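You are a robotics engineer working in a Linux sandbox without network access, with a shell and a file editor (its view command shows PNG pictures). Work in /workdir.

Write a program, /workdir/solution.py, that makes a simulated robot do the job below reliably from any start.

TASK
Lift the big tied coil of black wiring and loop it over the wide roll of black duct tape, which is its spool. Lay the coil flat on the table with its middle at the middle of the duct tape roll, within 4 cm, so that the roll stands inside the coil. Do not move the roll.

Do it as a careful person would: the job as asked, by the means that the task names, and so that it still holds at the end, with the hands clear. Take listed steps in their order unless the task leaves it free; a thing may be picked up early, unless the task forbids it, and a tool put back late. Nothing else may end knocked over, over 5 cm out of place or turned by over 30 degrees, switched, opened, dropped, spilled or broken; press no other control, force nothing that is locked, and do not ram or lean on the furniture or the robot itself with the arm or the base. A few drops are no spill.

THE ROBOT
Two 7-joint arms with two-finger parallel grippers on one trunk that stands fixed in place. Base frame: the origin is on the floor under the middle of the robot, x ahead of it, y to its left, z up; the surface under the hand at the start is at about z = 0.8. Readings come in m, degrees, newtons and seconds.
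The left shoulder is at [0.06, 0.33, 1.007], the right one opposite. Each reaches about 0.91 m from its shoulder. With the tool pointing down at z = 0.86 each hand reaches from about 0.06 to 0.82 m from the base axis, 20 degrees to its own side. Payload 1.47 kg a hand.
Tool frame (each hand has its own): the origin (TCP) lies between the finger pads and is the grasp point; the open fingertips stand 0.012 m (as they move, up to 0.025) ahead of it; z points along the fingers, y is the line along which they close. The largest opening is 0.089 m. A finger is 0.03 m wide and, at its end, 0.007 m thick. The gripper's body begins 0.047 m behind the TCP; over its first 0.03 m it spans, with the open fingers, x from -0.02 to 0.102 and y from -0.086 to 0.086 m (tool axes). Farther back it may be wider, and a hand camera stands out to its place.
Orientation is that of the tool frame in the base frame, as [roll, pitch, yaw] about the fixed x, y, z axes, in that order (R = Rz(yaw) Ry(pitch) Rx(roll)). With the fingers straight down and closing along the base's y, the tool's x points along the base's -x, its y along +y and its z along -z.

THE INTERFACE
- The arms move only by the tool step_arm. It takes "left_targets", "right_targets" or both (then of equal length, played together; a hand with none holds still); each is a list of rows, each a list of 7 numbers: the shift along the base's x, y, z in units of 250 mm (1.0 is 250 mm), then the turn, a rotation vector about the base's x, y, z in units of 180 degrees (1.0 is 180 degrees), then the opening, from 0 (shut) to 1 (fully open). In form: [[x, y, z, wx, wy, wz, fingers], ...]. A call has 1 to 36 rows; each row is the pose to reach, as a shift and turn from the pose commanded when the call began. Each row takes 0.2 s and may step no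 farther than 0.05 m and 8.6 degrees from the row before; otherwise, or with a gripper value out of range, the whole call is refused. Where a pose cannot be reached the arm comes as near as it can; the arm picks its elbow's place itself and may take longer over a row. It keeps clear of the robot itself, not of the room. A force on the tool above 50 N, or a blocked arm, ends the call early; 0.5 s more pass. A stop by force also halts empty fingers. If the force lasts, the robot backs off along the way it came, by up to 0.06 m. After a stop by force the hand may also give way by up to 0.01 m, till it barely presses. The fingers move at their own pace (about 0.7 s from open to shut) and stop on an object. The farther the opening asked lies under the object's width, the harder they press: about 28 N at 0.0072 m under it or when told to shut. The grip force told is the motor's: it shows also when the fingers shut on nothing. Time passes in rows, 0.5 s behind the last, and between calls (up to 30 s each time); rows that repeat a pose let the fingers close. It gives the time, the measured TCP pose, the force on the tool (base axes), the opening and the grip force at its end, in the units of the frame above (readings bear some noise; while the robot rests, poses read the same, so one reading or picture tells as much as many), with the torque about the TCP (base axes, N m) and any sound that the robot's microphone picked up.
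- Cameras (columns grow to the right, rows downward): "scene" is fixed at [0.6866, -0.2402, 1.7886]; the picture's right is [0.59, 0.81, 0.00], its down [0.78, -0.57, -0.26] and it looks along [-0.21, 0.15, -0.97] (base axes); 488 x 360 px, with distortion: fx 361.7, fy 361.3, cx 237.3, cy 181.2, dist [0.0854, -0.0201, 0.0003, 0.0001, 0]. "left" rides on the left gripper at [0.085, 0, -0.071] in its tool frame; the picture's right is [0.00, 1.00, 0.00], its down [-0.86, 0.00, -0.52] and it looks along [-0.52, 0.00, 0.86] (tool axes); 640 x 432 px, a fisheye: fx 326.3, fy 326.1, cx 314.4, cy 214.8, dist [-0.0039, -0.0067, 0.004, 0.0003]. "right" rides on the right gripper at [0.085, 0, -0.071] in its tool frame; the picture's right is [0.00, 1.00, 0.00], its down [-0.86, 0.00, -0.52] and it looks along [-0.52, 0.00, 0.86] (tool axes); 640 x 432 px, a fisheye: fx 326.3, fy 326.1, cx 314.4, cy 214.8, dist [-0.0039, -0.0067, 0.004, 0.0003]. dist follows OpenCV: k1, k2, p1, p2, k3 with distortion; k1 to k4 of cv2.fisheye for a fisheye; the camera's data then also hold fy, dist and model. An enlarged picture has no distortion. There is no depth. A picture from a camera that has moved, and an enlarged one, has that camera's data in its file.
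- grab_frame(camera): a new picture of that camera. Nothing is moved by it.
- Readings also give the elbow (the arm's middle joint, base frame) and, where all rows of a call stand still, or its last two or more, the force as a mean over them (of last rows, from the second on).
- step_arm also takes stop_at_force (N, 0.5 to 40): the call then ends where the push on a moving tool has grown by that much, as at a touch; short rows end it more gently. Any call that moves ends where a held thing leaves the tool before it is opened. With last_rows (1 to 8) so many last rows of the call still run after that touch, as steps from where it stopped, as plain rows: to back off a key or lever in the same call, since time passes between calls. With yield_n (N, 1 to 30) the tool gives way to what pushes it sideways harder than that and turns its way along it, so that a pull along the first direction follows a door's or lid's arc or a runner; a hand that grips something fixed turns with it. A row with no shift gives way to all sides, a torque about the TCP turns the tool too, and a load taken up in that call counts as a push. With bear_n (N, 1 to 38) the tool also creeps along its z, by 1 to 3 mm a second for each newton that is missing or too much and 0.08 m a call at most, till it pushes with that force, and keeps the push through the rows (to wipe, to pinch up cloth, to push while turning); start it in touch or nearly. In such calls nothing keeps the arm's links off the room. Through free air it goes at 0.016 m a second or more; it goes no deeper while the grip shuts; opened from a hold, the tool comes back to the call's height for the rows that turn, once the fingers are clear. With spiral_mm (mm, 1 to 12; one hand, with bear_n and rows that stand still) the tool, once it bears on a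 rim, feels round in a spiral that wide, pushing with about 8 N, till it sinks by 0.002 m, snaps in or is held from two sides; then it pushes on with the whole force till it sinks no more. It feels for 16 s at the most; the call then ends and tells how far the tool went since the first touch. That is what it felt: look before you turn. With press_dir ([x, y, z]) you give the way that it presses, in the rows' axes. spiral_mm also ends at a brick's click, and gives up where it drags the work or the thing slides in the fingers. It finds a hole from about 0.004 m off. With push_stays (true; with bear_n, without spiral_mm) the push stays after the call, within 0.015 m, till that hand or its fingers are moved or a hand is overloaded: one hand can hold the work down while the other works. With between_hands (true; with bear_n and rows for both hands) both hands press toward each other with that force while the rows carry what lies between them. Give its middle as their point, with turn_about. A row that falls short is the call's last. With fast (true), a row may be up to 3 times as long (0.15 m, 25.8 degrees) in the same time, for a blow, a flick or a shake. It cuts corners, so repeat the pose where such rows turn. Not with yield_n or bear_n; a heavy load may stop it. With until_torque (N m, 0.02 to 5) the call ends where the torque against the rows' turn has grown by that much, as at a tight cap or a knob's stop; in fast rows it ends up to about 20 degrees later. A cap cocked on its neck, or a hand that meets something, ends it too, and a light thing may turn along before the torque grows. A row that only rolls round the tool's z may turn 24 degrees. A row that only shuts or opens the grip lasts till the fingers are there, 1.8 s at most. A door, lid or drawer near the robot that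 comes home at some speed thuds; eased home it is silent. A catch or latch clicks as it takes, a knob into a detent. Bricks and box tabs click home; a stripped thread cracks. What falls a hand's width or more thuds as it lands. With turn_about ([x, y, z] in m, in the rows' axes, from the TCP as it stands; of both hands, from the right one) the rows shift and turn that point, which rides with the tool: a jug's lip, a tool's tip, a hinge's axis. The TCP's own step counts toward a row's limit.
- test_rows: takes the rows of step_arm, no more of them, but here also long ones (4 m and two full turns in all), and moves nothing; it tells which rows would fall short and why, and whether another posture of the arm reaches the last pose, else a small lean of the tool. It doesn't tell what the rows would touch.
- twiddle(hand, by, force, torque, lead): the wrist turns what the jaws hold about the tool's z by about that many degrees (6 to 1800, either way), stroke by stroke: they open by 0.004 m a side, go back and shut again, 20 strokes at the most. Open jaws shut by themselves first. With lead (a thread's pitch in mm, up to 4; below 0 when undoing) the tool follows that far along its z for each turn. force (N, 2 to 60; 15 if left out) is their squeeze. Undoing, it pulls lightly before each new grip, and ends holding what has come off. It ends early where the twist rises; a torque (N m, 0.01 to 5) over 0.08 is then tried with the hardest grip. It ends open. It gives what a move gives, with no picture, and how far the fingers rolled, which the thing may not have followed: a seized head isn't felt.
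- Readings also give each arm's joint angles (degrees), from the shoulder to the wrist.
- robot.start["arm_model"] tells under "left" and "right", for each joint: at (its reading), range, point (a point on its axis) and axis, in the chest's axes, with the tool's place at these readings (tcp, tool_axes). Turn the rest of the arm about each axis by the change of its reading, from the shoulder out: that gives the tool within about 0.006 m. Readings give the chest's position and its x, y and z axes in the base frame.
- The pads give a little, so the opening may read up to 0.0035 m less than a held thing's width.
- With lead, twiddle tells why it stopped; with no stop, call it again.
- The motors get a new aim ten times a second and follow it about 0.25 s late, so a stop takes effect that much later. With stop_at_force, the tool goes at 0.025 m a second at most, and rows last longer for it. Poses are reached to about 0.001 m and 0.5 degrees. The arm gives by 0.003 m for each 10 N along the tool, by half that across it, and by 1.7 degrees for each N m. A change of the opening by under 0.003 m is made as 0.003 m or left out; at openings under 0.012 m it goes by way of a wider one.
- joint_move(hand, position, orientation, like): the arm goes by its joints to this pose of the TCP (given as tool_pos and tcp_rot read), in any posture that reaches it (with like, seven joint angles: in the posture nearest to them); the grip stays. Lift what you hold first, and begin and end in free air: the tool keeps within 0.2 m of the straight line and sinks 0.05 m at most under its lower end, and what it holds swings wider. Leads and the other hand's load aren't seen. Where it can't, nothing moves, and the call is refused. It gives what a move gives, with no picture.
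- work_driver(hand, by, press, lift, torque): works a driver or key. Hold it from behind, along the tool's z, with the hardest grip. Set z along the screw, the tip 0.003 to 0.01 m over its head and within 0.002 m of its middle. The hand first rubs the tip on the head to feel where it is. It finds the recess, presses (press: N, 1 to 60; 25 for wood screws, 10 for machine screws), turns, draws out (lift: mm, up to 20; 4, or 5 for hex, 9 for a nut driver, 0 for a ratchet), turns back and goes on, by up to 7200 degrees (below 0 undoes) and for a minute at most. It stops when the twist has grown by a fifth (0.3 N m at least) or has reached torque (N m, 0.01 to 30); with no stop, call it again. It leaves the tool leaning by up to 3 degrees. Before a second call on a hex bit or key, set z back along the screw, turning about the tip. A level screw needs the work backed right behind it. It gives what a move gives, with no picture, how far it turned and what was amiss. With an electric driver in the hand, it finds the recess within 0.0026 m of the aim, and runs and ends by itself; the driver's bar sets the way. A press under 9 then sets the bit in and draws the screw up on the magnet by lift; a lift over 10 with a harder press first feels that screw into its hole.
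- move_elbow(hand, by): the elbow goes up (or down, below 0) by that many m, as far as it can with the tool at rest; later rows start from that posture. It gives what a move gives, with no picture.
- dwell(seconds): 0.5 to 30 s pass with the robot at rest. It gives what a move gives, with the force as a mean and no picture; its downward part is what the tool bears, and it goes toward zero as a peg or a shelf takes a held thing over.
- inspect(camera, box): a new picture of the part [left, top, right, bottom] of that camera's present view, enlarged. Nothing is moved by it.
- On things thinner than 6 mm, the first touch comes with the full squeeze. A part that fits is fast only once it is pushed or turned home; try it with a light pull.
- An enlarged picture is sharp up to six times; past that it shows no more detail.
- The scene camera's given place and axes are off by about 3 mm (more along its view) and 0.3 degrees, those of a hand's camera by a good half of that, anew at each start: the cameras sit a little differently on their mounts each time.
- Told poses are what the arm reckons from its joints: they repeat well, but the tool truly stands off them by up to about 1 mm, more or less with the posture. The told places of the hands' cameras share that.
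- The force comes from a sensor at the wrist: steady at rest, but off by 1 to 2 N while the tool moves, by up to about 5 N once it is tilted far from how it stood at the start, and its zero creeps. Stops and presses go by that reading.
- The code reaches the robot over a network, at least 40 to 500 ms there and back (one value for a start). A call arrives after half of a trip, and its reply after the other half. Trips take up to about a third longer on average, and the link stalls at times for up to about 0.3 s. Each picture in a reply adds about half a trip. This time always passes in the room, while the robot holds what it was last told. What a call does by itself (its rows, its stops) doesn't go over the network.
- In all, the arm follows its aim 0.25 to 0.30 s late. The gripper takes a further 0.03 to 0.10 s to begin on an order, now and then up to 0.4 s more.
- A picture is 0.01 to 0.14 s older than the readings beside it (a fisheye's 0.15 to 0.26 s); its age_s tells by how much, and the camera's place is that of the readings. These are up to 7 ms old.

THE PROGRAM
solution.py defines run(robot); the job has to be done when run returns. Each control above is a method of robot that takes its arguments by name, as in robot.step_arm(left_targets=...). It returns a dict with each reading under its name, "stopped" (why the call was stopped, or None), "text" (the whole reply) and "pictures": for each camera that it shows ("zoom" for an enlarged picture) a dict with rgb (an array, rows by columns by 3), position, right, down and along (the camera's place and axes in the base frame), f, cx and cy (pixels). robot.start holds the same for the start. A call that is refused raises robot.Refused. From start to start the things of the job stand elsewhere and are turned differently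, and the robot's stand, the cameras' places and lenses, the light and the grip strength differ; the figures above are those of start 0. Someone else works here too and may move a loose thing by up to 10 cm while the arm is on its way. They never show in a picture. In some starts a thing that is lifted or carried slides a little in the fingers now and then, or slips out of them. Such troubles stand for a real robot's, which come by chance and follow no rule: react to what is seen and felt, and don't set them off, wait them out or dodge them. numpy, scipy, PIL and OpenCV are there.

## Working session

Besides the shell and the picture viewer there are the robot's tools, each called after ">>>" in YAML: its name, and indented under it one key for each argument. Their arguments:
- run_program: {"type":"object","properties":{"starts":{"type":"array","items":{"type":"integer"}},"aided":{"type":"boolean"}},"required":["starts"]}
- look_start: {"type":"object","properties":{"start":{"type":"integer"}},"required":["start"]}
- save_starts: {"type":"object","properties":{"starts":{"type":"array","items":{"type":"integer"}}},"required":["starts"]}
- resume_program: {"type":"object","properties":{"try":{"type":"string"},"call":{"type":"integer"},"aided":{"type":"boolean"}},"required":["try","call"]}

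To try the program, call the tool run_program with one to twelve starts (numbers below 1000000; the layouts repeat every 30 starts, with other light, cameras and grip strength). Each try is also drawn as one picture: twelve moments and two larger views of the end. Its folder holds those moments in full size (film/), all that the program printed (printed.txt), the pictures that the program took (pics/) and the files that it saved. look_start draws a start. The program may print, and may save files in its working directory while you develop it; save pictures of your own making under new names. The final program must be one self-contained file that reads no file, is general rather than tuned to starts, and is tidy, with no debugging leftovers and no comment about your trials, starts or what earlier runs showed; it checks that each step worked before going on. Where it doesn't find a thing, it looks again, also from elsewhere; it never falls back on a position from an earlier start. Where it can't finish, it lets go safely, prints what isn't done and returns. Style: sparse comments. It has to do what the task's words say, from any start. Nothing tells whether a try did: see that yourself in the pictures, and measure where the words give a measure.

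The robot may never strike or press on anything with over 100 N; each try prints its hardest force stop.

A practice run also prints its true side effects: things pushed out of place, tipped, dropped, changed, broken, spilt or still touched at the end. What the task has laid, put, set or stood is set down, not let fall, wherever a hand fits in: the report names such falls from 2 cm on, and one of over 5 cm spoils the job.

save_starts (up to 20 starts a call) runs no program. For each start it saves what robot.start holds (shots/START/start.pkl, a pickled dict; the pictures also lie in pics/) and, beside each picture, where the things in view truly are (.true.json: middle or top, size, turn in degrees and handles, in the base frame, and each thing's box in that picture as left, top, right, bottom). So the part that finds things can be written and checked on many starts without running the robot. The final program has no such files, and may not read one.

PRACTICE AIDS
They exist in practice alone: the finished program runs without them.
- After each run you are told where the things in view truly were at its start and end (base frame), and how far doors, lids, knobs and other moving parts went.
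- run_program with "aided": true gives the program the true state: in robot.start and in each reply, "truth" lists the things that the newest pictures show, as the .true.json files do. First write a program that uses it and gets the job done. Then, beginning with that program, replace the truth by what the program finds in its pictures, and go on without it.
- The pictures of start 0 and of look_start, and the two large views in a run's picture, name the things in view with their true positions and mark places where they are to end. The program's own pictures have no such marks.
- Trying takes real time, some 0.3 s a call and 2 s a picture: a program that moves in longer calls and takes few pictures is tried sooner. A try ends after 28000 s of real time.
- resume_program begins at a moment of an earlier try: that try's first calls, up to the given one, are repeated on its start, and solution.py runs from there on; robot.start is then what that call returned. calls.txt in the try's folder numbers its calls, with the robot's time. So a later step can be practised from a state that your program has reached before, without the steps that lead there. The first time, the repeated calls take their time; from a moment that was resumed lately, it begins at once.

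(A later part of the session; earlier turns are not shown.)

>>> run_program:
  starts: [2,4,6,8,9,10,11,12,13,14]
  aided: true

```text
start 2: the program ran to its end; ended at 46 s after 28 calls; force stops 0; side effects: none; picture: runs/012_start2/film.png
truly, at the start (base frame, m): wiring loom middle [0.7, 0.005, 0.818], turned -90.0 degrees; table edge strip top [0.37, -0.35, 0.8], turned -90.0 degrees; duct tape middle [0.413, -0.017, 0.824], turned -90.0 degrees; clip jaw lever middle [0.635, -0.21, 0.804], turned to -0.0 degrees (shut 0.0, open 26.0); crocodile clip middle [0.635, -0.223, 0.804], turned -90.0 degrees; clip jaw lever middle [0.67, -0.204, 0.804], turned to -0.0 degrees (shut 0.0, open 26.0); crocodile clip middle [0.676, -0.213, 0.804], turned -90.0 degrees; two-clip lead middle [0.654, -0.323, 0.802]; two-clip lead middle [0.661, -0.325, 0.803]; A15 big round plug middle [0.694, -0.236, 0.809], turned 5.0 degrees; A14 big round plug middle [0.72, -0.239, 0.809], turned -1.0 degrees; A15 unit injector lead middle [0.695, -0.329, 0.804]; two-clip lead housing middle [0.651, -0.434, 0.808], turned -179.0 degrees; sensor lead housing middle [0.743, -0.254, 0.807], turned -4.0 degrees; A14 unit pump lead middle [0.727, -0.328, 0.804]; A12 grey plug middle [0.768, -0.243, 0.807], turned 20.0 degrees
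truly, at the end (base frame, m): wiring loom middle [0.443, -0.012, 0.818], turned -90.0 degrees; table edge strip top [0.37, -0.35, 0.8], turned -90.0 degrees; duct tape middle [0.413, -0.017, 0.824], turned -90.0 degrees; clip jaw lever middle [0.635, -0.21, 0.804], turned to -0.0 degrees (shut 0.0, open 26.0); crocodile clip middle [0.635, -0.223, 0.804], turned -90.0 degrees; clip jaw lever middle [0.67, -0.204, 0.804], turned to -0.0 degrees (shut 0.0, open 26.0); crocodile clip middle [0.676, -0.213, 0.804], turned -90.0 degrees; A15 big round plug middle [0.694, -0.236, 0.809], turned 5.0 degrees; A14 big round plug middle [0.72, -0.239, 0.809], turned -1.0 degrees; two-clip lead middle [0.654, -0.323, 0.802]; two-clip lead middle [0.661, -0.325, 0.803]; sensor lead housing middle [0.743, -0.254, 0.807], turned -4.0 degrees; A12 grey plug middle [0.768, -0.243, 0.807], turned 20.0 degrees; A15 unit injector lead middle [0.695, -0.329, 0.804]; A11 pale grey plug middle [0.797, -0.229, 0.807], turned 29.0 degrees; A14 unit pump lead middle [0.727, -0.328, 0.804]
truly, parts that move: clip jaw lever turns from 0 (shut) to 26 (open) degrees: -0 at the start, -0 to -0 on the way, -0 at the end; clip jaw lever turns from 0 (shut) to 26 (open) degrees: -0 at the start, -0 to -0 on the way, -0 at the end
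Done: the coil lies flat on the table around the roll.

start 4: the program ran to its end; ended at 62 s after 46 calls; force stops 0; side effects: none; picture: runs/012_start4/film.png
truly, at the start (base frame, m): wiring loom middle [0.65, 0.006, 0.818], turned -90.0 degrees; table edge strip top [0.32, -0.35, 0.8], turned -90.0 degrees; duct tape middle [0.411, 0.093, 0.824], turned -90.0 degrees; clip jaw lever middle [0.585, -0.21, 0.804], turned to -0.0 degrees (shut 0.0, open 26.0); crocodile clip middle [0.585, -0.223, 0.804], turned -90.0 degrees; clip jaw lever middle [0.62, -0.204, 0.804], turned to -0.0 degrees (shut 0.0, open 26.0); crocodile clip middle [0.626, -0.213, 0.804], turned -90.0 degrees; A15 big round plug middle [0.644, -0.236, 0.809], turned 5.0 degrees; A14 big round plug middle [0.67, -0.239, 0.809], turned -1.0 degrees; two-clip lead middle [0.604, -0.323, 0.802]; two-clip lead middle [0.611, -0.325, 0.803]; sensor lead housing middle [0.693, -0.254, 0.807], turned -4.0 degrees; A15 unit injector lead middle [0.645, -0.328, 0.804]; A12 grey plug middle [0.718, -0.242, 0.807], turned 20.0 degrees; A14 unit pump lead middle [0.677, -0.328, 0.804]; A11 pale grey plug middle [0.747, -0.229, 0.807], turned 29.0 degrees
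truly, at the end (base frame, m): wiring loom middle [0.442, 0.098, 0.818], turned -92.0 degrees; table edge strip top [0.32, -0.35, 0.8], turned -90.0 degrees; duct tape middle [0.411, 0.093, 0.824], turned -90.0 degrees; clip jaw lever middle [0.585, -0.21, 0.804], turned to -0.0 degrees (shut 0.0, open 26.0); clip jaw lever middle [0.62, -0.204, 0.804], turned to -0.0 degrees (shut 0.0, open 26.0); crocodile clip middle [0.585, -0.223, 0.804], turned -90.0 degrees; crocodile clip middle [0.626, -0.213, 0.804], turned -90.0 degrees; A15 big round plug middle [0.644, -0.236, 0.809], turned 5.0 degrees; A14 big round plug middle [0.67, -0.239, 0.809], turned -1.0 degrees; sensor lead housing middle [0.693, -0.254, 0.807], turned -4.0 degrees; A12 grey plug middle [0.718, -0.242, 0.807], turned 20.0 degrees; A11 pale grey plug middle [0.747, -0.229, 0.807], turned 29.0 degrees; two-clip lead middle [0.604, -0.323, 0.802]; two-clip lead middle [0.611, -0.325, 0.803]; A10 orange-sealed plug middle [0.77, -0.235, 0.806], turned 21.0 degrees; A15 unit injector lead middle [0.645, -0.328, 0.804]
truly, parts that move: clip jaw lever turns from 0 (shut) to 26 (open) degrees: -0 at the start, -0 to -0 on the way, -0 at the end; clip jaw lever turns from 0 (shut) to 26 (open) degrees: -0 at the start, -0 to -0 on the way, -0 at the end
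Starting over: the left hand has no hold on the coil.
Done: the coil lies flat on the table around the roll.

start 6: the program ran to its end; ended at 46 s after 29 calls; force stops 0; side effects: none; picture: runs/012_start6/film.png
truly, at the start (base frame, m): wiring loom middle [0.75, 0.005, 0.818], turned -90.0 degrees; table edge strip top [0.42, -0.35, 0.8], turned -90.0 degrees; duct tape middle [0.482, 0.105, 0.824], turned -90.0 degrees; clip jaw lever middle [0.685, -0.21, 0.804], turned to -0.0 degrees (shut 0.0, open 26.0); crocodile clip middle [0.685, -0.223, 0.804], turned -90.0 degrees
truly, at the end (base frame, m): wiring loom middle [0.512, 0.112, 0.818], turned -90.0 degrees; table edge strip top [0.42, -0.35, 0.8], turned -90.0 degrees; duct tape middle [0.482, 0.105, 0.824], turned -90.0 degrees; clip jaw lever middle [0.685, -0.21, 0.804], turned to -0.0 degrees (shut 0.0, open 26.0); clip jaw lever middle [0.72, -0.204, 0.804], turned to -0.0 degrees (shut 0.0, open 26.0); crocodile clip middle [0.685, -0.223, 0.804], turned -90.0 degrees; crocodile clip middle [0.726, -0.213, 0.804], turned -90.0 degrees; A15 big round plug middle [0.744, -0.236, 0.809], turned 5.0 degrees; A14 big round plug middle [0.77, -0.239, 0.809], turned -1.0 degrees; sensor lead housing middle [0.793, -0.254, 0.807], turned -4.0 degrees; A12 grey plug middle [0.818, -0.243, 0.807], turned 20.0 degrees; A11 pale grey plug middle [0.847, -0.229, 0.807], turned 29.0 degrees; two-clip lead middle [0.704, -0.323, 0.802]; two-clip lead middle [0.711, -0.325, 0.803]; A15 unit injector lead middle [0.745, -0.329, 0.804]; A10 orange-sealed plug middle [0.87, -0.235, 0.806], turned 21.0 degrees
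truly, parts that move: clip jaw lever turns from 0 (shut) to 26 (open) degrees: -0 at the start, -0 to -0 on the way, -0 at the end; clip jaw lever turns from 0 (shut) to 26 (open) degrees: -0 at the start, -0 to -0 on the way, -0 at the end; clip jaw lever turns from 0 (shut) to 26 (open) degrees: -0 at the start, -0 to -0 on the way, -0 at the end
Done: the coil lies flat on the table around the roll.

start 8: the program ran to its end; ended at 51 s after 29 calls; force stops 0; side effects: none; picture: runs/012_start8/film.png
truly, at the start (base frame, m): wiring loom middle [0.7, 0.005, 0.818], turned -90.0 degrees; table edge strip top [0.37, -0.35, 0.8], turned -90.0 degrees; duct tape middle [0.448, 0.128, 0.824], turned -90.0 degrees; clip jaw lever middle [0.635, -0.21, 0.804], turned to -0.0 degrees (shut 0.0, open 26.0); crocodile clip middle [0.635, -0.223, 0.804], turned -90.0 degrees; clip jaw lever middle [0.67, -0.204, 0.804], turned to -0.0 degrees (shut 0.0, open 26.0)
truly, at the end (base frame, m): wiring loom middle [0.478, 0.134, 0.818], turned -90.0 degrees; table edge strip top [0.37, -0.35, 0.8], turned -90.0 degrees; duct tape middle [0.448, 0.128, 0.824], turned -90.0 degrees; clip jaw lever middle [0.635, -0.21, 0.804], turned to -0.0 degrees (shut 0.0, open 26.0); clip jaw lever middle [0.67, -0.204, 0.804], turned to -0.0 degrees (shut 0.0, open 26.0); crocodile clip middle [0.635, -0.223, 0.804], turned -90.0 degrees; crocodile clip middle [0.676, -0.213, 0.804], turned -90.0 degrees; A15 big round plug middle [0.694, -0.236, 0.809], turned 5.0 degrees; A14 big round plug middle [0.72, -0.239, 0.809], turned -1.0 degrees; sensor lead housing middle [0.743, -0.254, 0.807], turned -4.0 degrees; A12 grey plug middle [0.768,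 -0.243, 0.807], turned 20.0 degrees; A11 pale grey plug middle [0.797, -0.229, 0.807], turned 29.0 degrees; kit tray middle [0.69, 0.42, 0.817], turned -90.0 degrees; two-clip lead middle [0.654, -0.323, 0.802]; two-clip lead middle [0.661, -0.325, 0.803]; A10 orange-sealed plug middle [0.82, -0.235, 0.806], turned 21.0 degrees
truly, parts that move: clip jaw lever turns from 0 (shut) to 26 (open) degrees: -0 at the start, -0 to -0 on the way, -0 at the end; clip jaw lever turns from 0 (shut) to 26 (open) degrees: -0 at the start, -0 to -0 on the way, -0 at the end
Done: the coil lies flat on the table around the roll.

start 9: the program ran to its end; ended at 45 s after 29 calls; force stops 0; side effects: none; picture: runs/012_start9/film.png
truly, at the start (base frame, m): wiring loom middle [0.7, 0.005, 0.818], turned -90.0 degrees; table edge strip top [0.37, -0.35, 0.8], turned -90.0 degrees; duct tape middle [0.404, 0.084, 0.824], turned -90.0 degrees; kit tray middle [0.69, 0.42, 0.817], turned -90.0 degrees; clip jaw lever middle [0.635, -0.21, 0.804], turned to -0.0 degrees (shut 0.0, open 26.0); crocodile clip middle [0.635, -0.223, 0.804], turned -90.0 degrees; clip jaw lever middle [0.67, -0.204, 0.804], turned to -0.0 degrees (shut 0.0, open 26.0); crocodile clip middle [0.676, -0.213, 0.804], turned -90.0 degrees; A15 big round plug middle [0.694, -0.236, 0.809], turned 5.0 degrees
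truly, at the end (base frame, m): wiring loom middle [0.433, 0.09, 0.818], turned -90.0 degrees; table edge strip top [0.37, -0.35, 0.8], turned -90.0 degrees; duct tape middle [0.404, 0.084, 0.824], turned -90.0 degrees; clip jaw lever middle [0.635, -0.21, 0.804], turned to -0.0 degrees (shut 0.0, open 26.0); crocodile clip middle [0.635, -0.223, 0.804], turned -90.0 degrees; clip jaw lever middle [0.67, -0.204, 0.804], turned to -0.0 degrees (shut 0.0, open 26.0); crocodile clip middle [0.676, -0.213, 0.804], turned -90.0 degrees; A15 big round plug middle [0.694, -0.236, 0.809], turned 5.0 degrees; A14 big round plug middle [0.72, -0.239, 0.809], turned -1.0 degrees; sensor lead housing middle [0.743, -0.254, 0.807], turned -4.0 degrees; A12 grey plug middle [0.768, -0.243, 0.807], turned 20.0 degrees; two-clip lead middle [0.654, -0.323, 0.802]; two-clip lead middle [0.661, -0.325, 0.803]; A11 pale grey plug middle [0.797, -0.229, 0.807], turned 29.0 degrees; A15 unit injector lead middle [0.695, -0.329, 0.804]; A10 orange-sealed plug middle [0.82, -0.235, 0.806], turned 21.0 degrees
truly, parts that move: clip jaw lever turns from 0 (shut) to 26 (open) degrees: -0 at the start, -0 to -0 on the way, -0 at the end; clip jaw lever turns from 0 (shut) to 26 (open) degrees: -0 at the start, -0 to -0 on the way, -0 at the end
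Done: the coil lies flat on the table around the roll.

start 10: the program ran to its end; ended at 51 s after 29 calls; force stops 0; side effects: none; picture: runs/012_start10/film.png
truly, at the start (base frame, m): wiring loom middle [0.7, 0.056, 0.818], turned -90.0 degrees; table edge strip top [0.37, -0.3, 0.8], turned -90.0 degrees; duct tape middle [0.407, 0.026, 0.824], turned -90.0 degrees; clip jaw lever middle [0.635, -0.16, 0.804], turned to -0.0 degrees (shut 0.0, open 26.0); crocodile clip middle [0.635, -0.173, 0.804], turned -90.0 degrees; clip jaw lever middle [0.67, -0.154, 0.804], turned to -0.0 degrees (shut 0.0, open 26.0); crocodile clip middle [0.676, -0.163, 0.804], turned -90.0 degrees; A15 big round plug middle [0.694, -0.186, 0.809], turned 5.0 degrees; two-clip lead middle [0.654, -0.273, 0.802]; two-clip lead middle [0.661, -0.275, 0.803]; A14 big round plug middle [0.72, -0.189, 0.809], turned -1.0 degrees; A15 unit injector lead middle [0.695, -0.278, 0.804]; sensor lead housing middle [0.743, -0.204, 0.807], turned -4.0 degrees; two-clip lead housing middle [0.651, -0.384, 0.808], turned -179.0 degrees; A14 unit pump lead middle [0.727, -0.278, 0.804]; A12 grey plug middle [0.768, -0.192, 0.807], turned 20.0 degrees
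truly, at the end (base frame, m): wiring loom middle [0.437, 0.032, 0.818], turned -89.0 degrees; table edge strip top [0.37, -0.3, 0.8], turned -90.0 degrees; duct tape middle [0.407, 0.026, 0.824], turned -90.0 degrees; clip jaw lever middle [0.635, -0.16, 0.804], turned to -0.0 degrees (shut 0.0, open 26.0); crocodile clip middle [0.635, -0.173, 0.804], turned -90.0 degrees; clip jaw lever middle [0.67, -0.154, 0.804], turned to -0.0 degrees (shut 0.0, open 26.0); crocodile clip middle [0.676, -0.163, 0.804], turned -90.0 degrees; A15 big round plug middle [0.694, -0.186, 0.809], turned 5.0 degrees; A14 big round plug middle [0.72, -0.189, 0.809], turned -1.0 degrees; two-clip lead middle [0.654, -0.273, 0.802]; two-clip lead middle [0.661, -0.275, 0.803]; sensor lead housing middle [0.743, -0.204, 0.807], turned -4.0 degrees; A15 unit injector lead middle [0.695, -0.278, 0.804]; A12 grey plug middle [0.768, -0.192, 0.807], turned 20.0 degrees; A14 unit pump lead middle [0.727, -0.278, 0.804]; A11 pale grey plug middle [0.797, -0.179, 0.807], turned 29.0 degrees
truly, parts that move: clip jaw lever turns from 0 (shut) to 26 (open) degrees: -0 at the start, -0 to -0 on the way, -0 at the end; clip jaw lever turns from 0 (shut) to 26 (open) degrees: -0 at the start, -0 to -0 on the way, -0 at the end
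Done: the coil lies flat on the table around the roll.

start 11: the program ran to its end; ended at 49 s after 29 calls; force stops 0; side effects: none; picture: runs/012_start11/film.png
truly, at the start (base frame, m): wiring loom middle [0.7, -0.045, 0.818], turned -90.0 degrees; table edge strip top [0.37, -0.4, 0.8], turned -90.0 degrees; duct tape middle [0.408, 0.042, 0.824], turned -90.0 degrees; kit tray middle [0.69, 0.37, 0.817], turned -90.0 degrees; clip jaw lever middle [0.635, -0.26, 0.804], turned to -0.0 degrees (shut 0.0, open 26.0); crocodile clip middle [0.635, -0.273, 0.804], turned -90.0 degrees
truly, at the end (base frame, m): wiring loom middle [0.438, 0.047, 0.818], turned -90.0 degrees; table edge strip top [0.37, -0.4, 0.8], turned -90.0 degrees; duct tape middle [0.408, 0.042, 0.824], turned -90.0 degrees; clip jaw lever middle [0.635, -0.26, 0.804], turned to -0.0 degrees (shut 0.0, open 26.0); crocodile clip middle [0.635, -0.273, 0.804], turned -90.0 degrees; clip jaw lever middle [0.669, -0.254, 0.804], turned to -0.0 degrees (shut 0.0, open 26.0); crocodile clip middle [0.676, -0.263, 0.804], turned -90.0 degrees; A15 big round plug middle [0.694, -0.286, 0.809], turned 5.0 degrees; A14 big round plug middle [0.72, -0.289, 0.809], turned -1.0 degrees; sensor lead housing middle [0.743, -0.304, 0.807], turned -4.0 degrees; A12 grey plug middle [0.768, -0.293, 0.807], turned 20.0 degrees; two-clip lead middle [0.654, -0.373, 0.802]; two-clip lead middle [0.661, -0.375, 0.803]; A11 pale grey plug middle [0.797, -0.279, 0.807], turned 29.0 degrees; A15 unit injector lead middle [0.695, -0.379, 0.804]; A10 orange-sealed plug middle [0.82, -0.285, 0.806], turned 21.0 degrees
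truly, parts that move: clip jaw lever turns from 0 (shut) to 26 (open) degrees: -0 at the start, -0 to -0 on the way, -0 at the end; clip jaw lever turns from 0 (shut) to 26 (open) degrees: -0 at the start, -0 to -0 on the way, -0 at the end; clip jaw lever turns from 0 (shut) to 26 (open) degrees: -0 at the start, -0 to -0 on the way, -0 at the end
Done: the coil lies flat on the table around the roll.

start 12: the program ran to its end; ended at 42 s after 29 calls; force stops 0; side effects: none; picture: runs/012_start12/film.png
truly, at the start (base frame, m): wiring loom middle [0.75, 0.055, 0.818], turned -90.0 degrees; table edge strip top [0.42, -0.3, 0.8], turned -90.0 degrees; duct tape middle [0.465, -0.017, 0.824], turned -90.0 degrees; crocodile clip middle [0.685, -0.173, 0.804], turned -90.0 degrees; clip jaw lever middle [0.685, -0.16, 0.804], turned to -0.0 degrees (shut 0.0, open 26.0); clip jaw lever middle [0.72, -0.154, 0.804], turned to -0.0 degrees (shut 0.0, open 26.0); two-clip lead middle [0.704, -0.273, 0.802]; crocodile clip middle [0.726, -0.163, 0.804], turned -90.0 degrees; two-clip lead middle [0.711, -0.275, 0.803]; A15 big round plug middle [0.744, -0.186, 0.809], turned 5.0 degrees; A15 unit injector lead middle [0.745, -0.279, 0.804]; two-clip lead housing middle [0.701, -0.384, 0.808], turned -179.0 degrees; A14 big round plug middle [0.77, -0.189, 0.809], turned -1.0 degrees
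truly, at the end (base frame, m): wiring loom middle [0.494, -0.013, 0.818], turned -90.0 degrees; table edge strip top [0.42, -0.3, 0.8], turned -90.0 degrees; duct tape middle [0.465, -0.017, 0.824], turned -90.0 degrees; clip jaw lever middle [0.685, -0.16, 0.804], turned to -0.0 degrees (shut 0.0, open 26.0); crocodile clip middle [0.685, -0.173, 0.804], turned -90.0 degrees; clip jaw lever middle [0.72, -0.154, 0.804], turned to -0.0 degrees (shut 0.0, open 26.0); crocodile clip middle [0.726, -0.163, 0.804], turned -90.0 degrees; A15 big round plug middle [0.744, -0.186, 0.809], turned 5.0 degrees; two-clip lead middle [0.704, -0.273, 0.802]; A14 big round plug middle [0.77, -0.189, 0.809], turned -1.0 degrees; two-clip lead middle [0.711, -0.275, 0.803]; sensor lead housing middle [0.793, -0.204, 0.807], turned -4.0 degrees; A15 unit injector lead middle [0.745, -0.279, 0.804]; A12 grey plug middle [0.818, -0.193, 0.807], turned 20.0 degrees; A14 unit pump lead middle [0.777, -0.278, 0.804]; A11 pale grey plug middle [0.847, -0.179, 0.807], turned 29.0 degrees
truly, parts that move: clip jaw lever turns from 0 (shut) to 26 (open) degrees: -0 at the start, -0 to -0 on the way, -0 at the end; clip jaw lever turns from 0 (shut) to 26 (open) degrees: -0 at the start, -0 to -0 on the way, -0 at the end
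Done: the coil lies flat on the table around the roll.

start 13: the program ran to its end; ended at 37 s after 29 calls; force stops 0; side effects: none; picture: runs/012_start13/film.png
truly, at the start (base frame, m): wiring loom middle [0.7, 0.005, 0.818], turned -90.0 degrees; table edge strip top [0.37, -0.35, 0.8], turned -90.0 degrees; duct tape middle [0.408, -0.061, 0.824], turned -90.0 degrees; clip jaw lever middle [0.635, -0.21, 0.804], turned to -0.0 degrees (shut 0.0, open 26.0); crocodile clip middle [0.635, -0.223, 0.804], turned -90.0 degrees; clip jaw lever middle [0.67, -0.204, 0.804], turned to -0.0 degrees (shut 0.0, open 26.0); crocodile clip middle [0.676, -0.213, 0.804], turned -90.0 degrees; A15 big round plug middle [0.694, -0.236, 0.809], turned 5.0 degrees; two-clip lead middle [0.654, -0.323, 0.802]; two-clip lead middle [0.661, -0.325, 0.803]; A14 big round plug middle [0.72, -0.239, 0.809], turned -1.0 degrees; A15 unit injector lead middle [0.695, -0.329, 0.804]; sensor lead housing middle [0.743, -0.254, 0.807], turned -4.0 degrees; A12 grey plug middle [0.768, -0.243, 0.807], turned 20.0 degrees; A14 unit pump lead middle [0.727, -0.328, 0.804]; two-clip lead housing middle [0.651, -0.434, 0.808], turned -179.0 degrees
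truly, at the end (base frame, m): wiring loom middle [0.438, -0.055, 0.818], turned -90.0 degrees; table edge strip top [0.37, -0.35, 0.8], turned -90.0 degrees; duct tape middle [0.408, -0.061, 0.824], turned -90.0 degrees; clip jaw lever middle [0.635, -0.21, 0.804], turned to -0.0 degrees (shut 0.0, open 26.0); crocodile clip middle [0.635, -0.223, 0.804], turned -90.0 degrees; clip jaw lever middle [0.67, -0.204, 0.804], turned to -0.0 degrees (shut 0.0, open 26.0); crocodile clip middle [0.676, -0.213, 0.804], turned -90.0 degrees; A15 big round plug middle [0.694, -0.236, 0.809], turned 5.0 degrees; A14 big round plug middle [0.72, -0.239, 0.809], turned -1.0 degrees; two-clip lead middle [0.654, -0.323, 0.802]; two-clip lead middle [0.661, -0.325, 0.803]; sensor lead housing middle [0.743, -0.254, 0.807], turned -4.0 degrees; A15 unit injector lead middle [0.695, -0.329, 0.804]; A12 grey plug middle [0.768, -0.243, 0.807], turned 20.0 degrees; A14 unit pump lead middle [0.727, -0.328, 0.804]; A11 pale grey plug middle [0.797, -0.229, 0.807], turned 29.0 degrees
truly, parts that move: clip jaw lever turns from 0 (shut) to 26 (open) degrees: -0 at the start, -0 to -0 on the way, -0 at the end; clip jaw lever turns from 0 (shut) to 26 (open) degrees: -0 at the start, -0 to -0 on the way, -0 at the end
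Done: the coil lies flat on the table around the roll.

start 14: the program ran to its end; ended at 200 s after 158 calls; force stops 0; side effects: none; picture: runs/012_start14/film.png
truly, at the start (base frame, m): wiring loom middle [0.75, 0.005, 0.818], turned -90.0 degrees; table edge strip top [0.42, -0.35, 0.8], turned -90.0 degrees; duct tape middle [0.461, -0.081, 0.824], turned -90.0 degrees; clip jaw lever middle [0.685, -0.21, 0.804], turned to -0.0 degrees (shut 0.0, open 26.0); crocodile clip middle [0.685, -0.223, 0.804], turned -90.0 degrees; clip jaw lever middle [0.72, -0.204, 0.804], turned to -0.0 degrees (shut 0.0, open 26.0); crocodile clip middle [0.726, -0.213, 0.804], turned -90.0 degrees; two-clip lead middle [0.704, -0.323, 0.802]; two-clip lead middle [0.711, -0.325, 0.803]; A15 big round plug middle [0.744, -0.236, 0.809], turned 5.0 degrees; A14 big round plug middle [0.77, -0.239, 0.809], turned -1.0 degrees; A15 unit injector lead middle [0.745, -0.329, 0.804]; two-clip lead housing middle [0.701, -0.434, 0.808], turned -179.0 degrees; sensor lead housing middle [0.793, -0.254, 0.807], turned -4.0 degrees; A14 unit pump lead middle [0.777, -0.328, 0.804]
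truly, at the end (base frame, m): wiring loom middle [0.488, -0.075, 0.818], turned -89.0 degrees; table edge strip top [0.42, -0.35, 0.8], turned -90.0 degrees; duct tape middle [0.459, -0.081, 0.824], turned -90.0 degrees; clip jaw lever middle [0.685, -0.21, 0.804], turned to -0.0 degrees (shut 0.0, open 26.0); crocodile clip middle [0.685, -0.223, 0.804], turned -90.0 degrees; clip jaw lever middle [0.72, -0.204, 0.804], turned to -0.0 degrees (shut 0.0, open 26.0); crocodile clip middle [0.726, -0.213, 0.804], turned -90.0 degrees; A15 big round plug middle [0.744, -0.236, 0.809], turned 5.0 degrees; two-clip lead middle [0.704, -0.323, 0.802]; two-clip lead middle [0.711, -0.325, 0.803]; A14 big round plug middle [0.77, -0.239, 0.809], turned -1.0 degrees; A15 unit injector lead middle [0.745, -0.329, 0.804]; sensor lead housing middle [0.793, -0.254, 0.807], turned -4.0 degrees; A12 grey plug middle [0.818, -0.243, 0.807], turned 20.0 degrees; A14 unit pump lead middle [0.777, -0.328, 0.804]; sensor lead middle [0.788, -0.349, 0.804]
truly, parts that move: clip jaw lever turns from 0 (shut) to 26 (open) degrees: -0 at the start, -0 to -0 on the way, -0 at the end; clip jaw lever turns from 0 (shut) to 26 (open) degrees: -0 at the start, -0 to -0 on the way, -0 at the end; clip jaw lever turns from 0 (shut) to 26 (open) degrees: -0 at the start, -0 to -0 on the way, -0 at the end
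Starting over: the left hand has no hold on the coil.
Starting over: the right hand has no hold on the coil.
Starting over: the right hand has no hold on the coil.
Starting over: the left hand has no hold on the coil.
Starting over: the coil caught on something on its way down.
Starting over: the right hand has no hold on the coil.
Starting over: the right hand has no hold on the coil.
Done: the coil lies flat on the table around the roll.
```

```bash
cd /workdir && cp main.py main_v2.py; grep -E -B1 "SEE held|left the" runs/012_start14/log.txt | grep -v '^--' | sed 's/in row/r/; s/: the held thing left.*/ LOST/' | cut -c1-215; grep -A7 "SEE held" runs/012_start14/log.txt | grep -A6 "force on" | head -12 | cut -c1-215
```

```text
#13 t25.3 [644.7 115.8 825.1] F[0.0 0.5 2.6] w26.8 | [ 824.7 -103.   829.3] F[0.5 -0.7 0.9] w24.4 T[0.75 0.006 0.818] y0 t0 R[0.461 -0.081] y-90   
#14 t26.9 [644.5 116.2 873.1] F[0.1 -0.2 0.1] w0.0 | [ 823.3 -101.6  878.2] F[-2.0 0.9 -4.5] w23.1 T[0.75 0.009 0.844] y-1 t9 R[0.461 -0.081] y-90 r 5 (left hand) LOST
#32 t50.8 [648.1 121.2 892.7] F[-0.2 2.0 -3.4] w26.5 | [ 823.1 -102.6  896. ] F[0.5 -1.9 -4.5] w22.9 T[0.75 0.008 0.881] y-1 t1 R[0.461 -0.081] y-90   
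  SEE held coil [749.8   8.2 884.9] hd -1.7 tilt 0.9 roll [461.4 -78.5] share 0.58 0.97 ERR coil [-0.2 -0.8  3.9] roll [0.4 2.5] yaw -1.0 tilt 1 KIN [-0.3 -1.3  5. ]
#36 t54.5 [541.2  88.7 892.9] F[1.9 0.7 -3.5] w25.5 | [ 714.9 -132.8  896.3] F[-0.3 0.1 0.0] w0.0 T[0.645 -0.02 0.847] y1 t13 R[0.46 -0.081] y-90 r 11 (right hand) LOST
#51 t72.6 [537.8  89.5 848.6] F[0.6 0.4 0.4] w26.0 | [ 722.6 -123.8  835.5] F[-0.2 -2.5 0.3] w24.4 T[0.645 -0.019 0.839] y3 t11 R[0.46 -0.081] y-90   
#52 t75.2 [535.1  88.5 883.3] F[-0.8 1.0 -2.2] w25.2 | [ 719.9 -124.3  886.6] F[-0.3 -0.1 0.0] w0.0 T[0.642 -0.018 0.847] y2 t13 R[0.459 -0.081] y-90 r 5 (right hand) LOST
#53 t76.3 [534.8  89.1 880.9] F[-0.9 0.9 -1.8] w25.2 | [ 719.9 -124.5  886.5] F[-0.3 -0.2 0.1] w0.0 T[0.642 -0.018 0.847] y2 t13 R[0.459 -0.081] y-90 r 1 (right hand) LOST
#67 t93.3 [530.2  91.8 853.5] F[-0.3 1.1 0.9] w26.0 | [ 720.  -117.1  833.3] F[-0.4 -2.7 0.4] w24.4 T[0.639 -0.014 0.839] y4 t11 R[0.459 -0.081] y-90   
#68 t95.0 [526.7  90.5 883. ] F[0.4 0.1 0.4] w0.0 | [ 717.3 -117.8  881.5] F[0.0 0.1 -0.2] w0.0 T[0.639 -0.016 0.839] y3 t11 R[0.459 -0.081] y-90 r 5 (left hand) LOST
#82 t111.2 [527.2  92.3 884.6] F[-1.7 1.5 -3.0] w26.0 | [ 713.7 -120.4  884.8] F[1.3 -1.6 -5.0] w24.4 T[0.635 -0.016 0.883] y2 t1 R[0.459 -0.081] y-90   
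  SEE held coil [635.1 -17.2 885.5] hd 1.7 tilt 1.0 roll [456.3 -79.9] share 0.24 0.56 ERR coil [-0.9 -1.2  2.5] roll [-2.7  1.1] yaw 2.0 tilt 1 KIN [-1.4 -1.1  3. ]
#86 t115.7 [394.   45.4 884.9] F[-0.9 2.4 -2.4] w26.0 | [ 580.9 -166.6  886.3] F[0.9 -1.9 -5.3] w24.4 T[0.503 -0.062 0.884] y2 t1 R[0.459 -0.081] y-90   
  SEE held coil [501.9 -63.4 885.1] hd 1.9 tilt 0.7 roll [457.3 -80.2] share 0.46 1.00 ERR coil [-1.1 -1.4  1.1] roll [-1.7  0.8] yaw 2.0 tilt 1 KIN [-0.9 -1.6  1.5]
#107 t138.9 [377.5  32.3 825.4] F[-1.1 1.5 3.8] w26.5 | [ 565.5 -180.3  825.3] F[0.5 -2.4 2.1] w23.7 T[0.488 -0.073 0.818] y3 t0 R[0.459 -0.081] y-90   
#108 t140.6 [377.8  32.4 876.5] F[-0.3 2.3 -3.0] w26.5 | [ 564.9 -179.3  876.7] F[-0.1 0.2 0.1] w0.0 T[0.488 -0.072 0.842] y3 t12 R[0.459 -0.081] y-90 r 5 (right hand) LOST
#125 t162.1 [376.1  31.6 825. ] F[-1.1 1.7 2.8] w26.8 | [ 564.9 -180.1  825.3] F[0.0 -1.6 1.3] w23.7 T[0.487 -0.073 0.818] y2 t0 R[0.459 -0.081] y-90   
#126 t163.9 [375.7  31.9 887.5] F[1.1 0.2 -4.7] w26.0 | [ 564.6 -179.5  887.6] F[-0.2 0.1 -0.3] w0.0 T[0.483 -0.074 0.846] y1 t13 R[0.459 -0.081] y-90 r 6 (right hand) LOST
#144 t187.1 [375.2  32.9 890.9] F[-0.2 2.8 -2.8] w26.8 | [ 557.5 -184.3  893. ] F[0.4 -2.6 -4.5] w23.7 T[0.482 -0.075 0.885] y1 t0 R[0.459 -0.081] y-90   
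  SEE held coil [481.1 -76.7 886.5] hd 0.7 tilt 0.8 roll [457.2 -80.6] share 0.20 1.00 ERR coil [-0.9 -1.7  1.5] roll [-1.8  0.4] yaw 1.0 tilt 1 KIN [-0.9 -1.6  1. ]
#148 t189.4 [397.3  44.8 890.8] F[-0.7 2.8 -2.9] w26.8 | [ 579.5 -172.8  892.6] F[1.0 -2.6 -4.4] w23.7 T[0.504 -0.064 0.885] y1 t0 R[0.459 -0.081] y-90   
  SEE held coil [502.9 -65.1 885.4] hd 0.3 tilt 0.4 roll [457.5 -80.6] share 0.48 1.00 ERR coil [-1.1 -1.1  0.4] roll [-1.5  0.4] yaw 1.0 tilt 0 KIN [-1.2 -1.1  1.5]
#37 t56.6 [541.5  89.5 875.5] F[0.8 0.8 -3.0] w25.5 | [ 714.9 -132.8  896.4] F[-0.3 0.2 -0.1] w0.0 T[0.646 -0.021 0.84] y1 t12 R[0.46 -0.081] y-90 in row 7 (left hand): the force on the tool cha  
#38 t57.7 [540.9  88.6 874.2] F[-0.1 0.3 0.3] w38.0 | [ 714.9 -132.9  896.5] F[-0.2 0.1 -0.1] w0.0 T[0.645 -0.019 0.839] y3 t11 R[0.46 -0.081] y-90   
#39 t59.5 [541.2  88.7 968.6] F[0.2 0.0 -0.1] w38.0 | [ 715.1 -132.7  970.5] F[-0.2 0.2 0.0] w0.0 T[0.645 -0.019 0.839] y3 t11 R[0.46 -0.081] y-90   
  SEE coil [643.7 -19.  840.3] hd 1.5 tilt 11.3 roll [458.1 -80. ] share 0.78 0.69 ERR coil [-1.3  0.   1.3] roll [-1.9  1. ] yaw 3.0 tilt 11
#43 t62.1 [537.6  90.  925.5] F[0.2 0.2 0.5] w48.1 | [ 723.3 -122.2  913.4] F[0.0 -0.3 -0.4] w48.1 T[0.645 -0.019 0.839] y3 t11 R[0.46 -0.081] y-90   
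  SEE coil [643.4 -19.7 840.4] hd 1.3 tilt 11.1 roll [458.1 -80. ] share 0.86 0.64 ERR coil [-1.6 -0.7  1.4] roll [-1.9  1. ] yaw 3.0 tilt 11
--
--
#90 t120.1 [378.8  34.  827.5] F[-0.6 1.0 -2.6] w26.0 | [ 566.  -178.2  828.6] F[0.3 -0.9 -2.5] w24.4 T[0.488 -0.074 0.826] y2 t1 R[0.459 -0.081] y-90 in row 2 (left hand): the force on the tool cha  
#91 t121.0 [379.1  34.2 827.5] F[-1.1 2.1 0.7] w26.0 | [ 566.1 -178.3  828.5] F[-0.1 -0.4 -0.6] w24.4 T[0.488 -0.073 0.826] y2 t1 R[0.459 -0.081] y-90   
#92 t123.0 [379.3  33.9 827.1] F[0.7 -0.2 1.9] w38.5 | [ 566.2 -178.2  828.6] F[0.0 -0.2 0.0] w37.7 T[0.488 -0.073 0.818] y3 t0 R[0.459 -0.081] y-90   
#93 t125.3 [379.   34.1 969.4] F[0.0 0.1 0.5] w38.5 | [ 565.8 -177.7  969.8] F[-0.1 -0.2 -0.3] w37.7 T[0.488 -0.073 0.818] y3 t0 R[0.459 -0.081] y-90   
```

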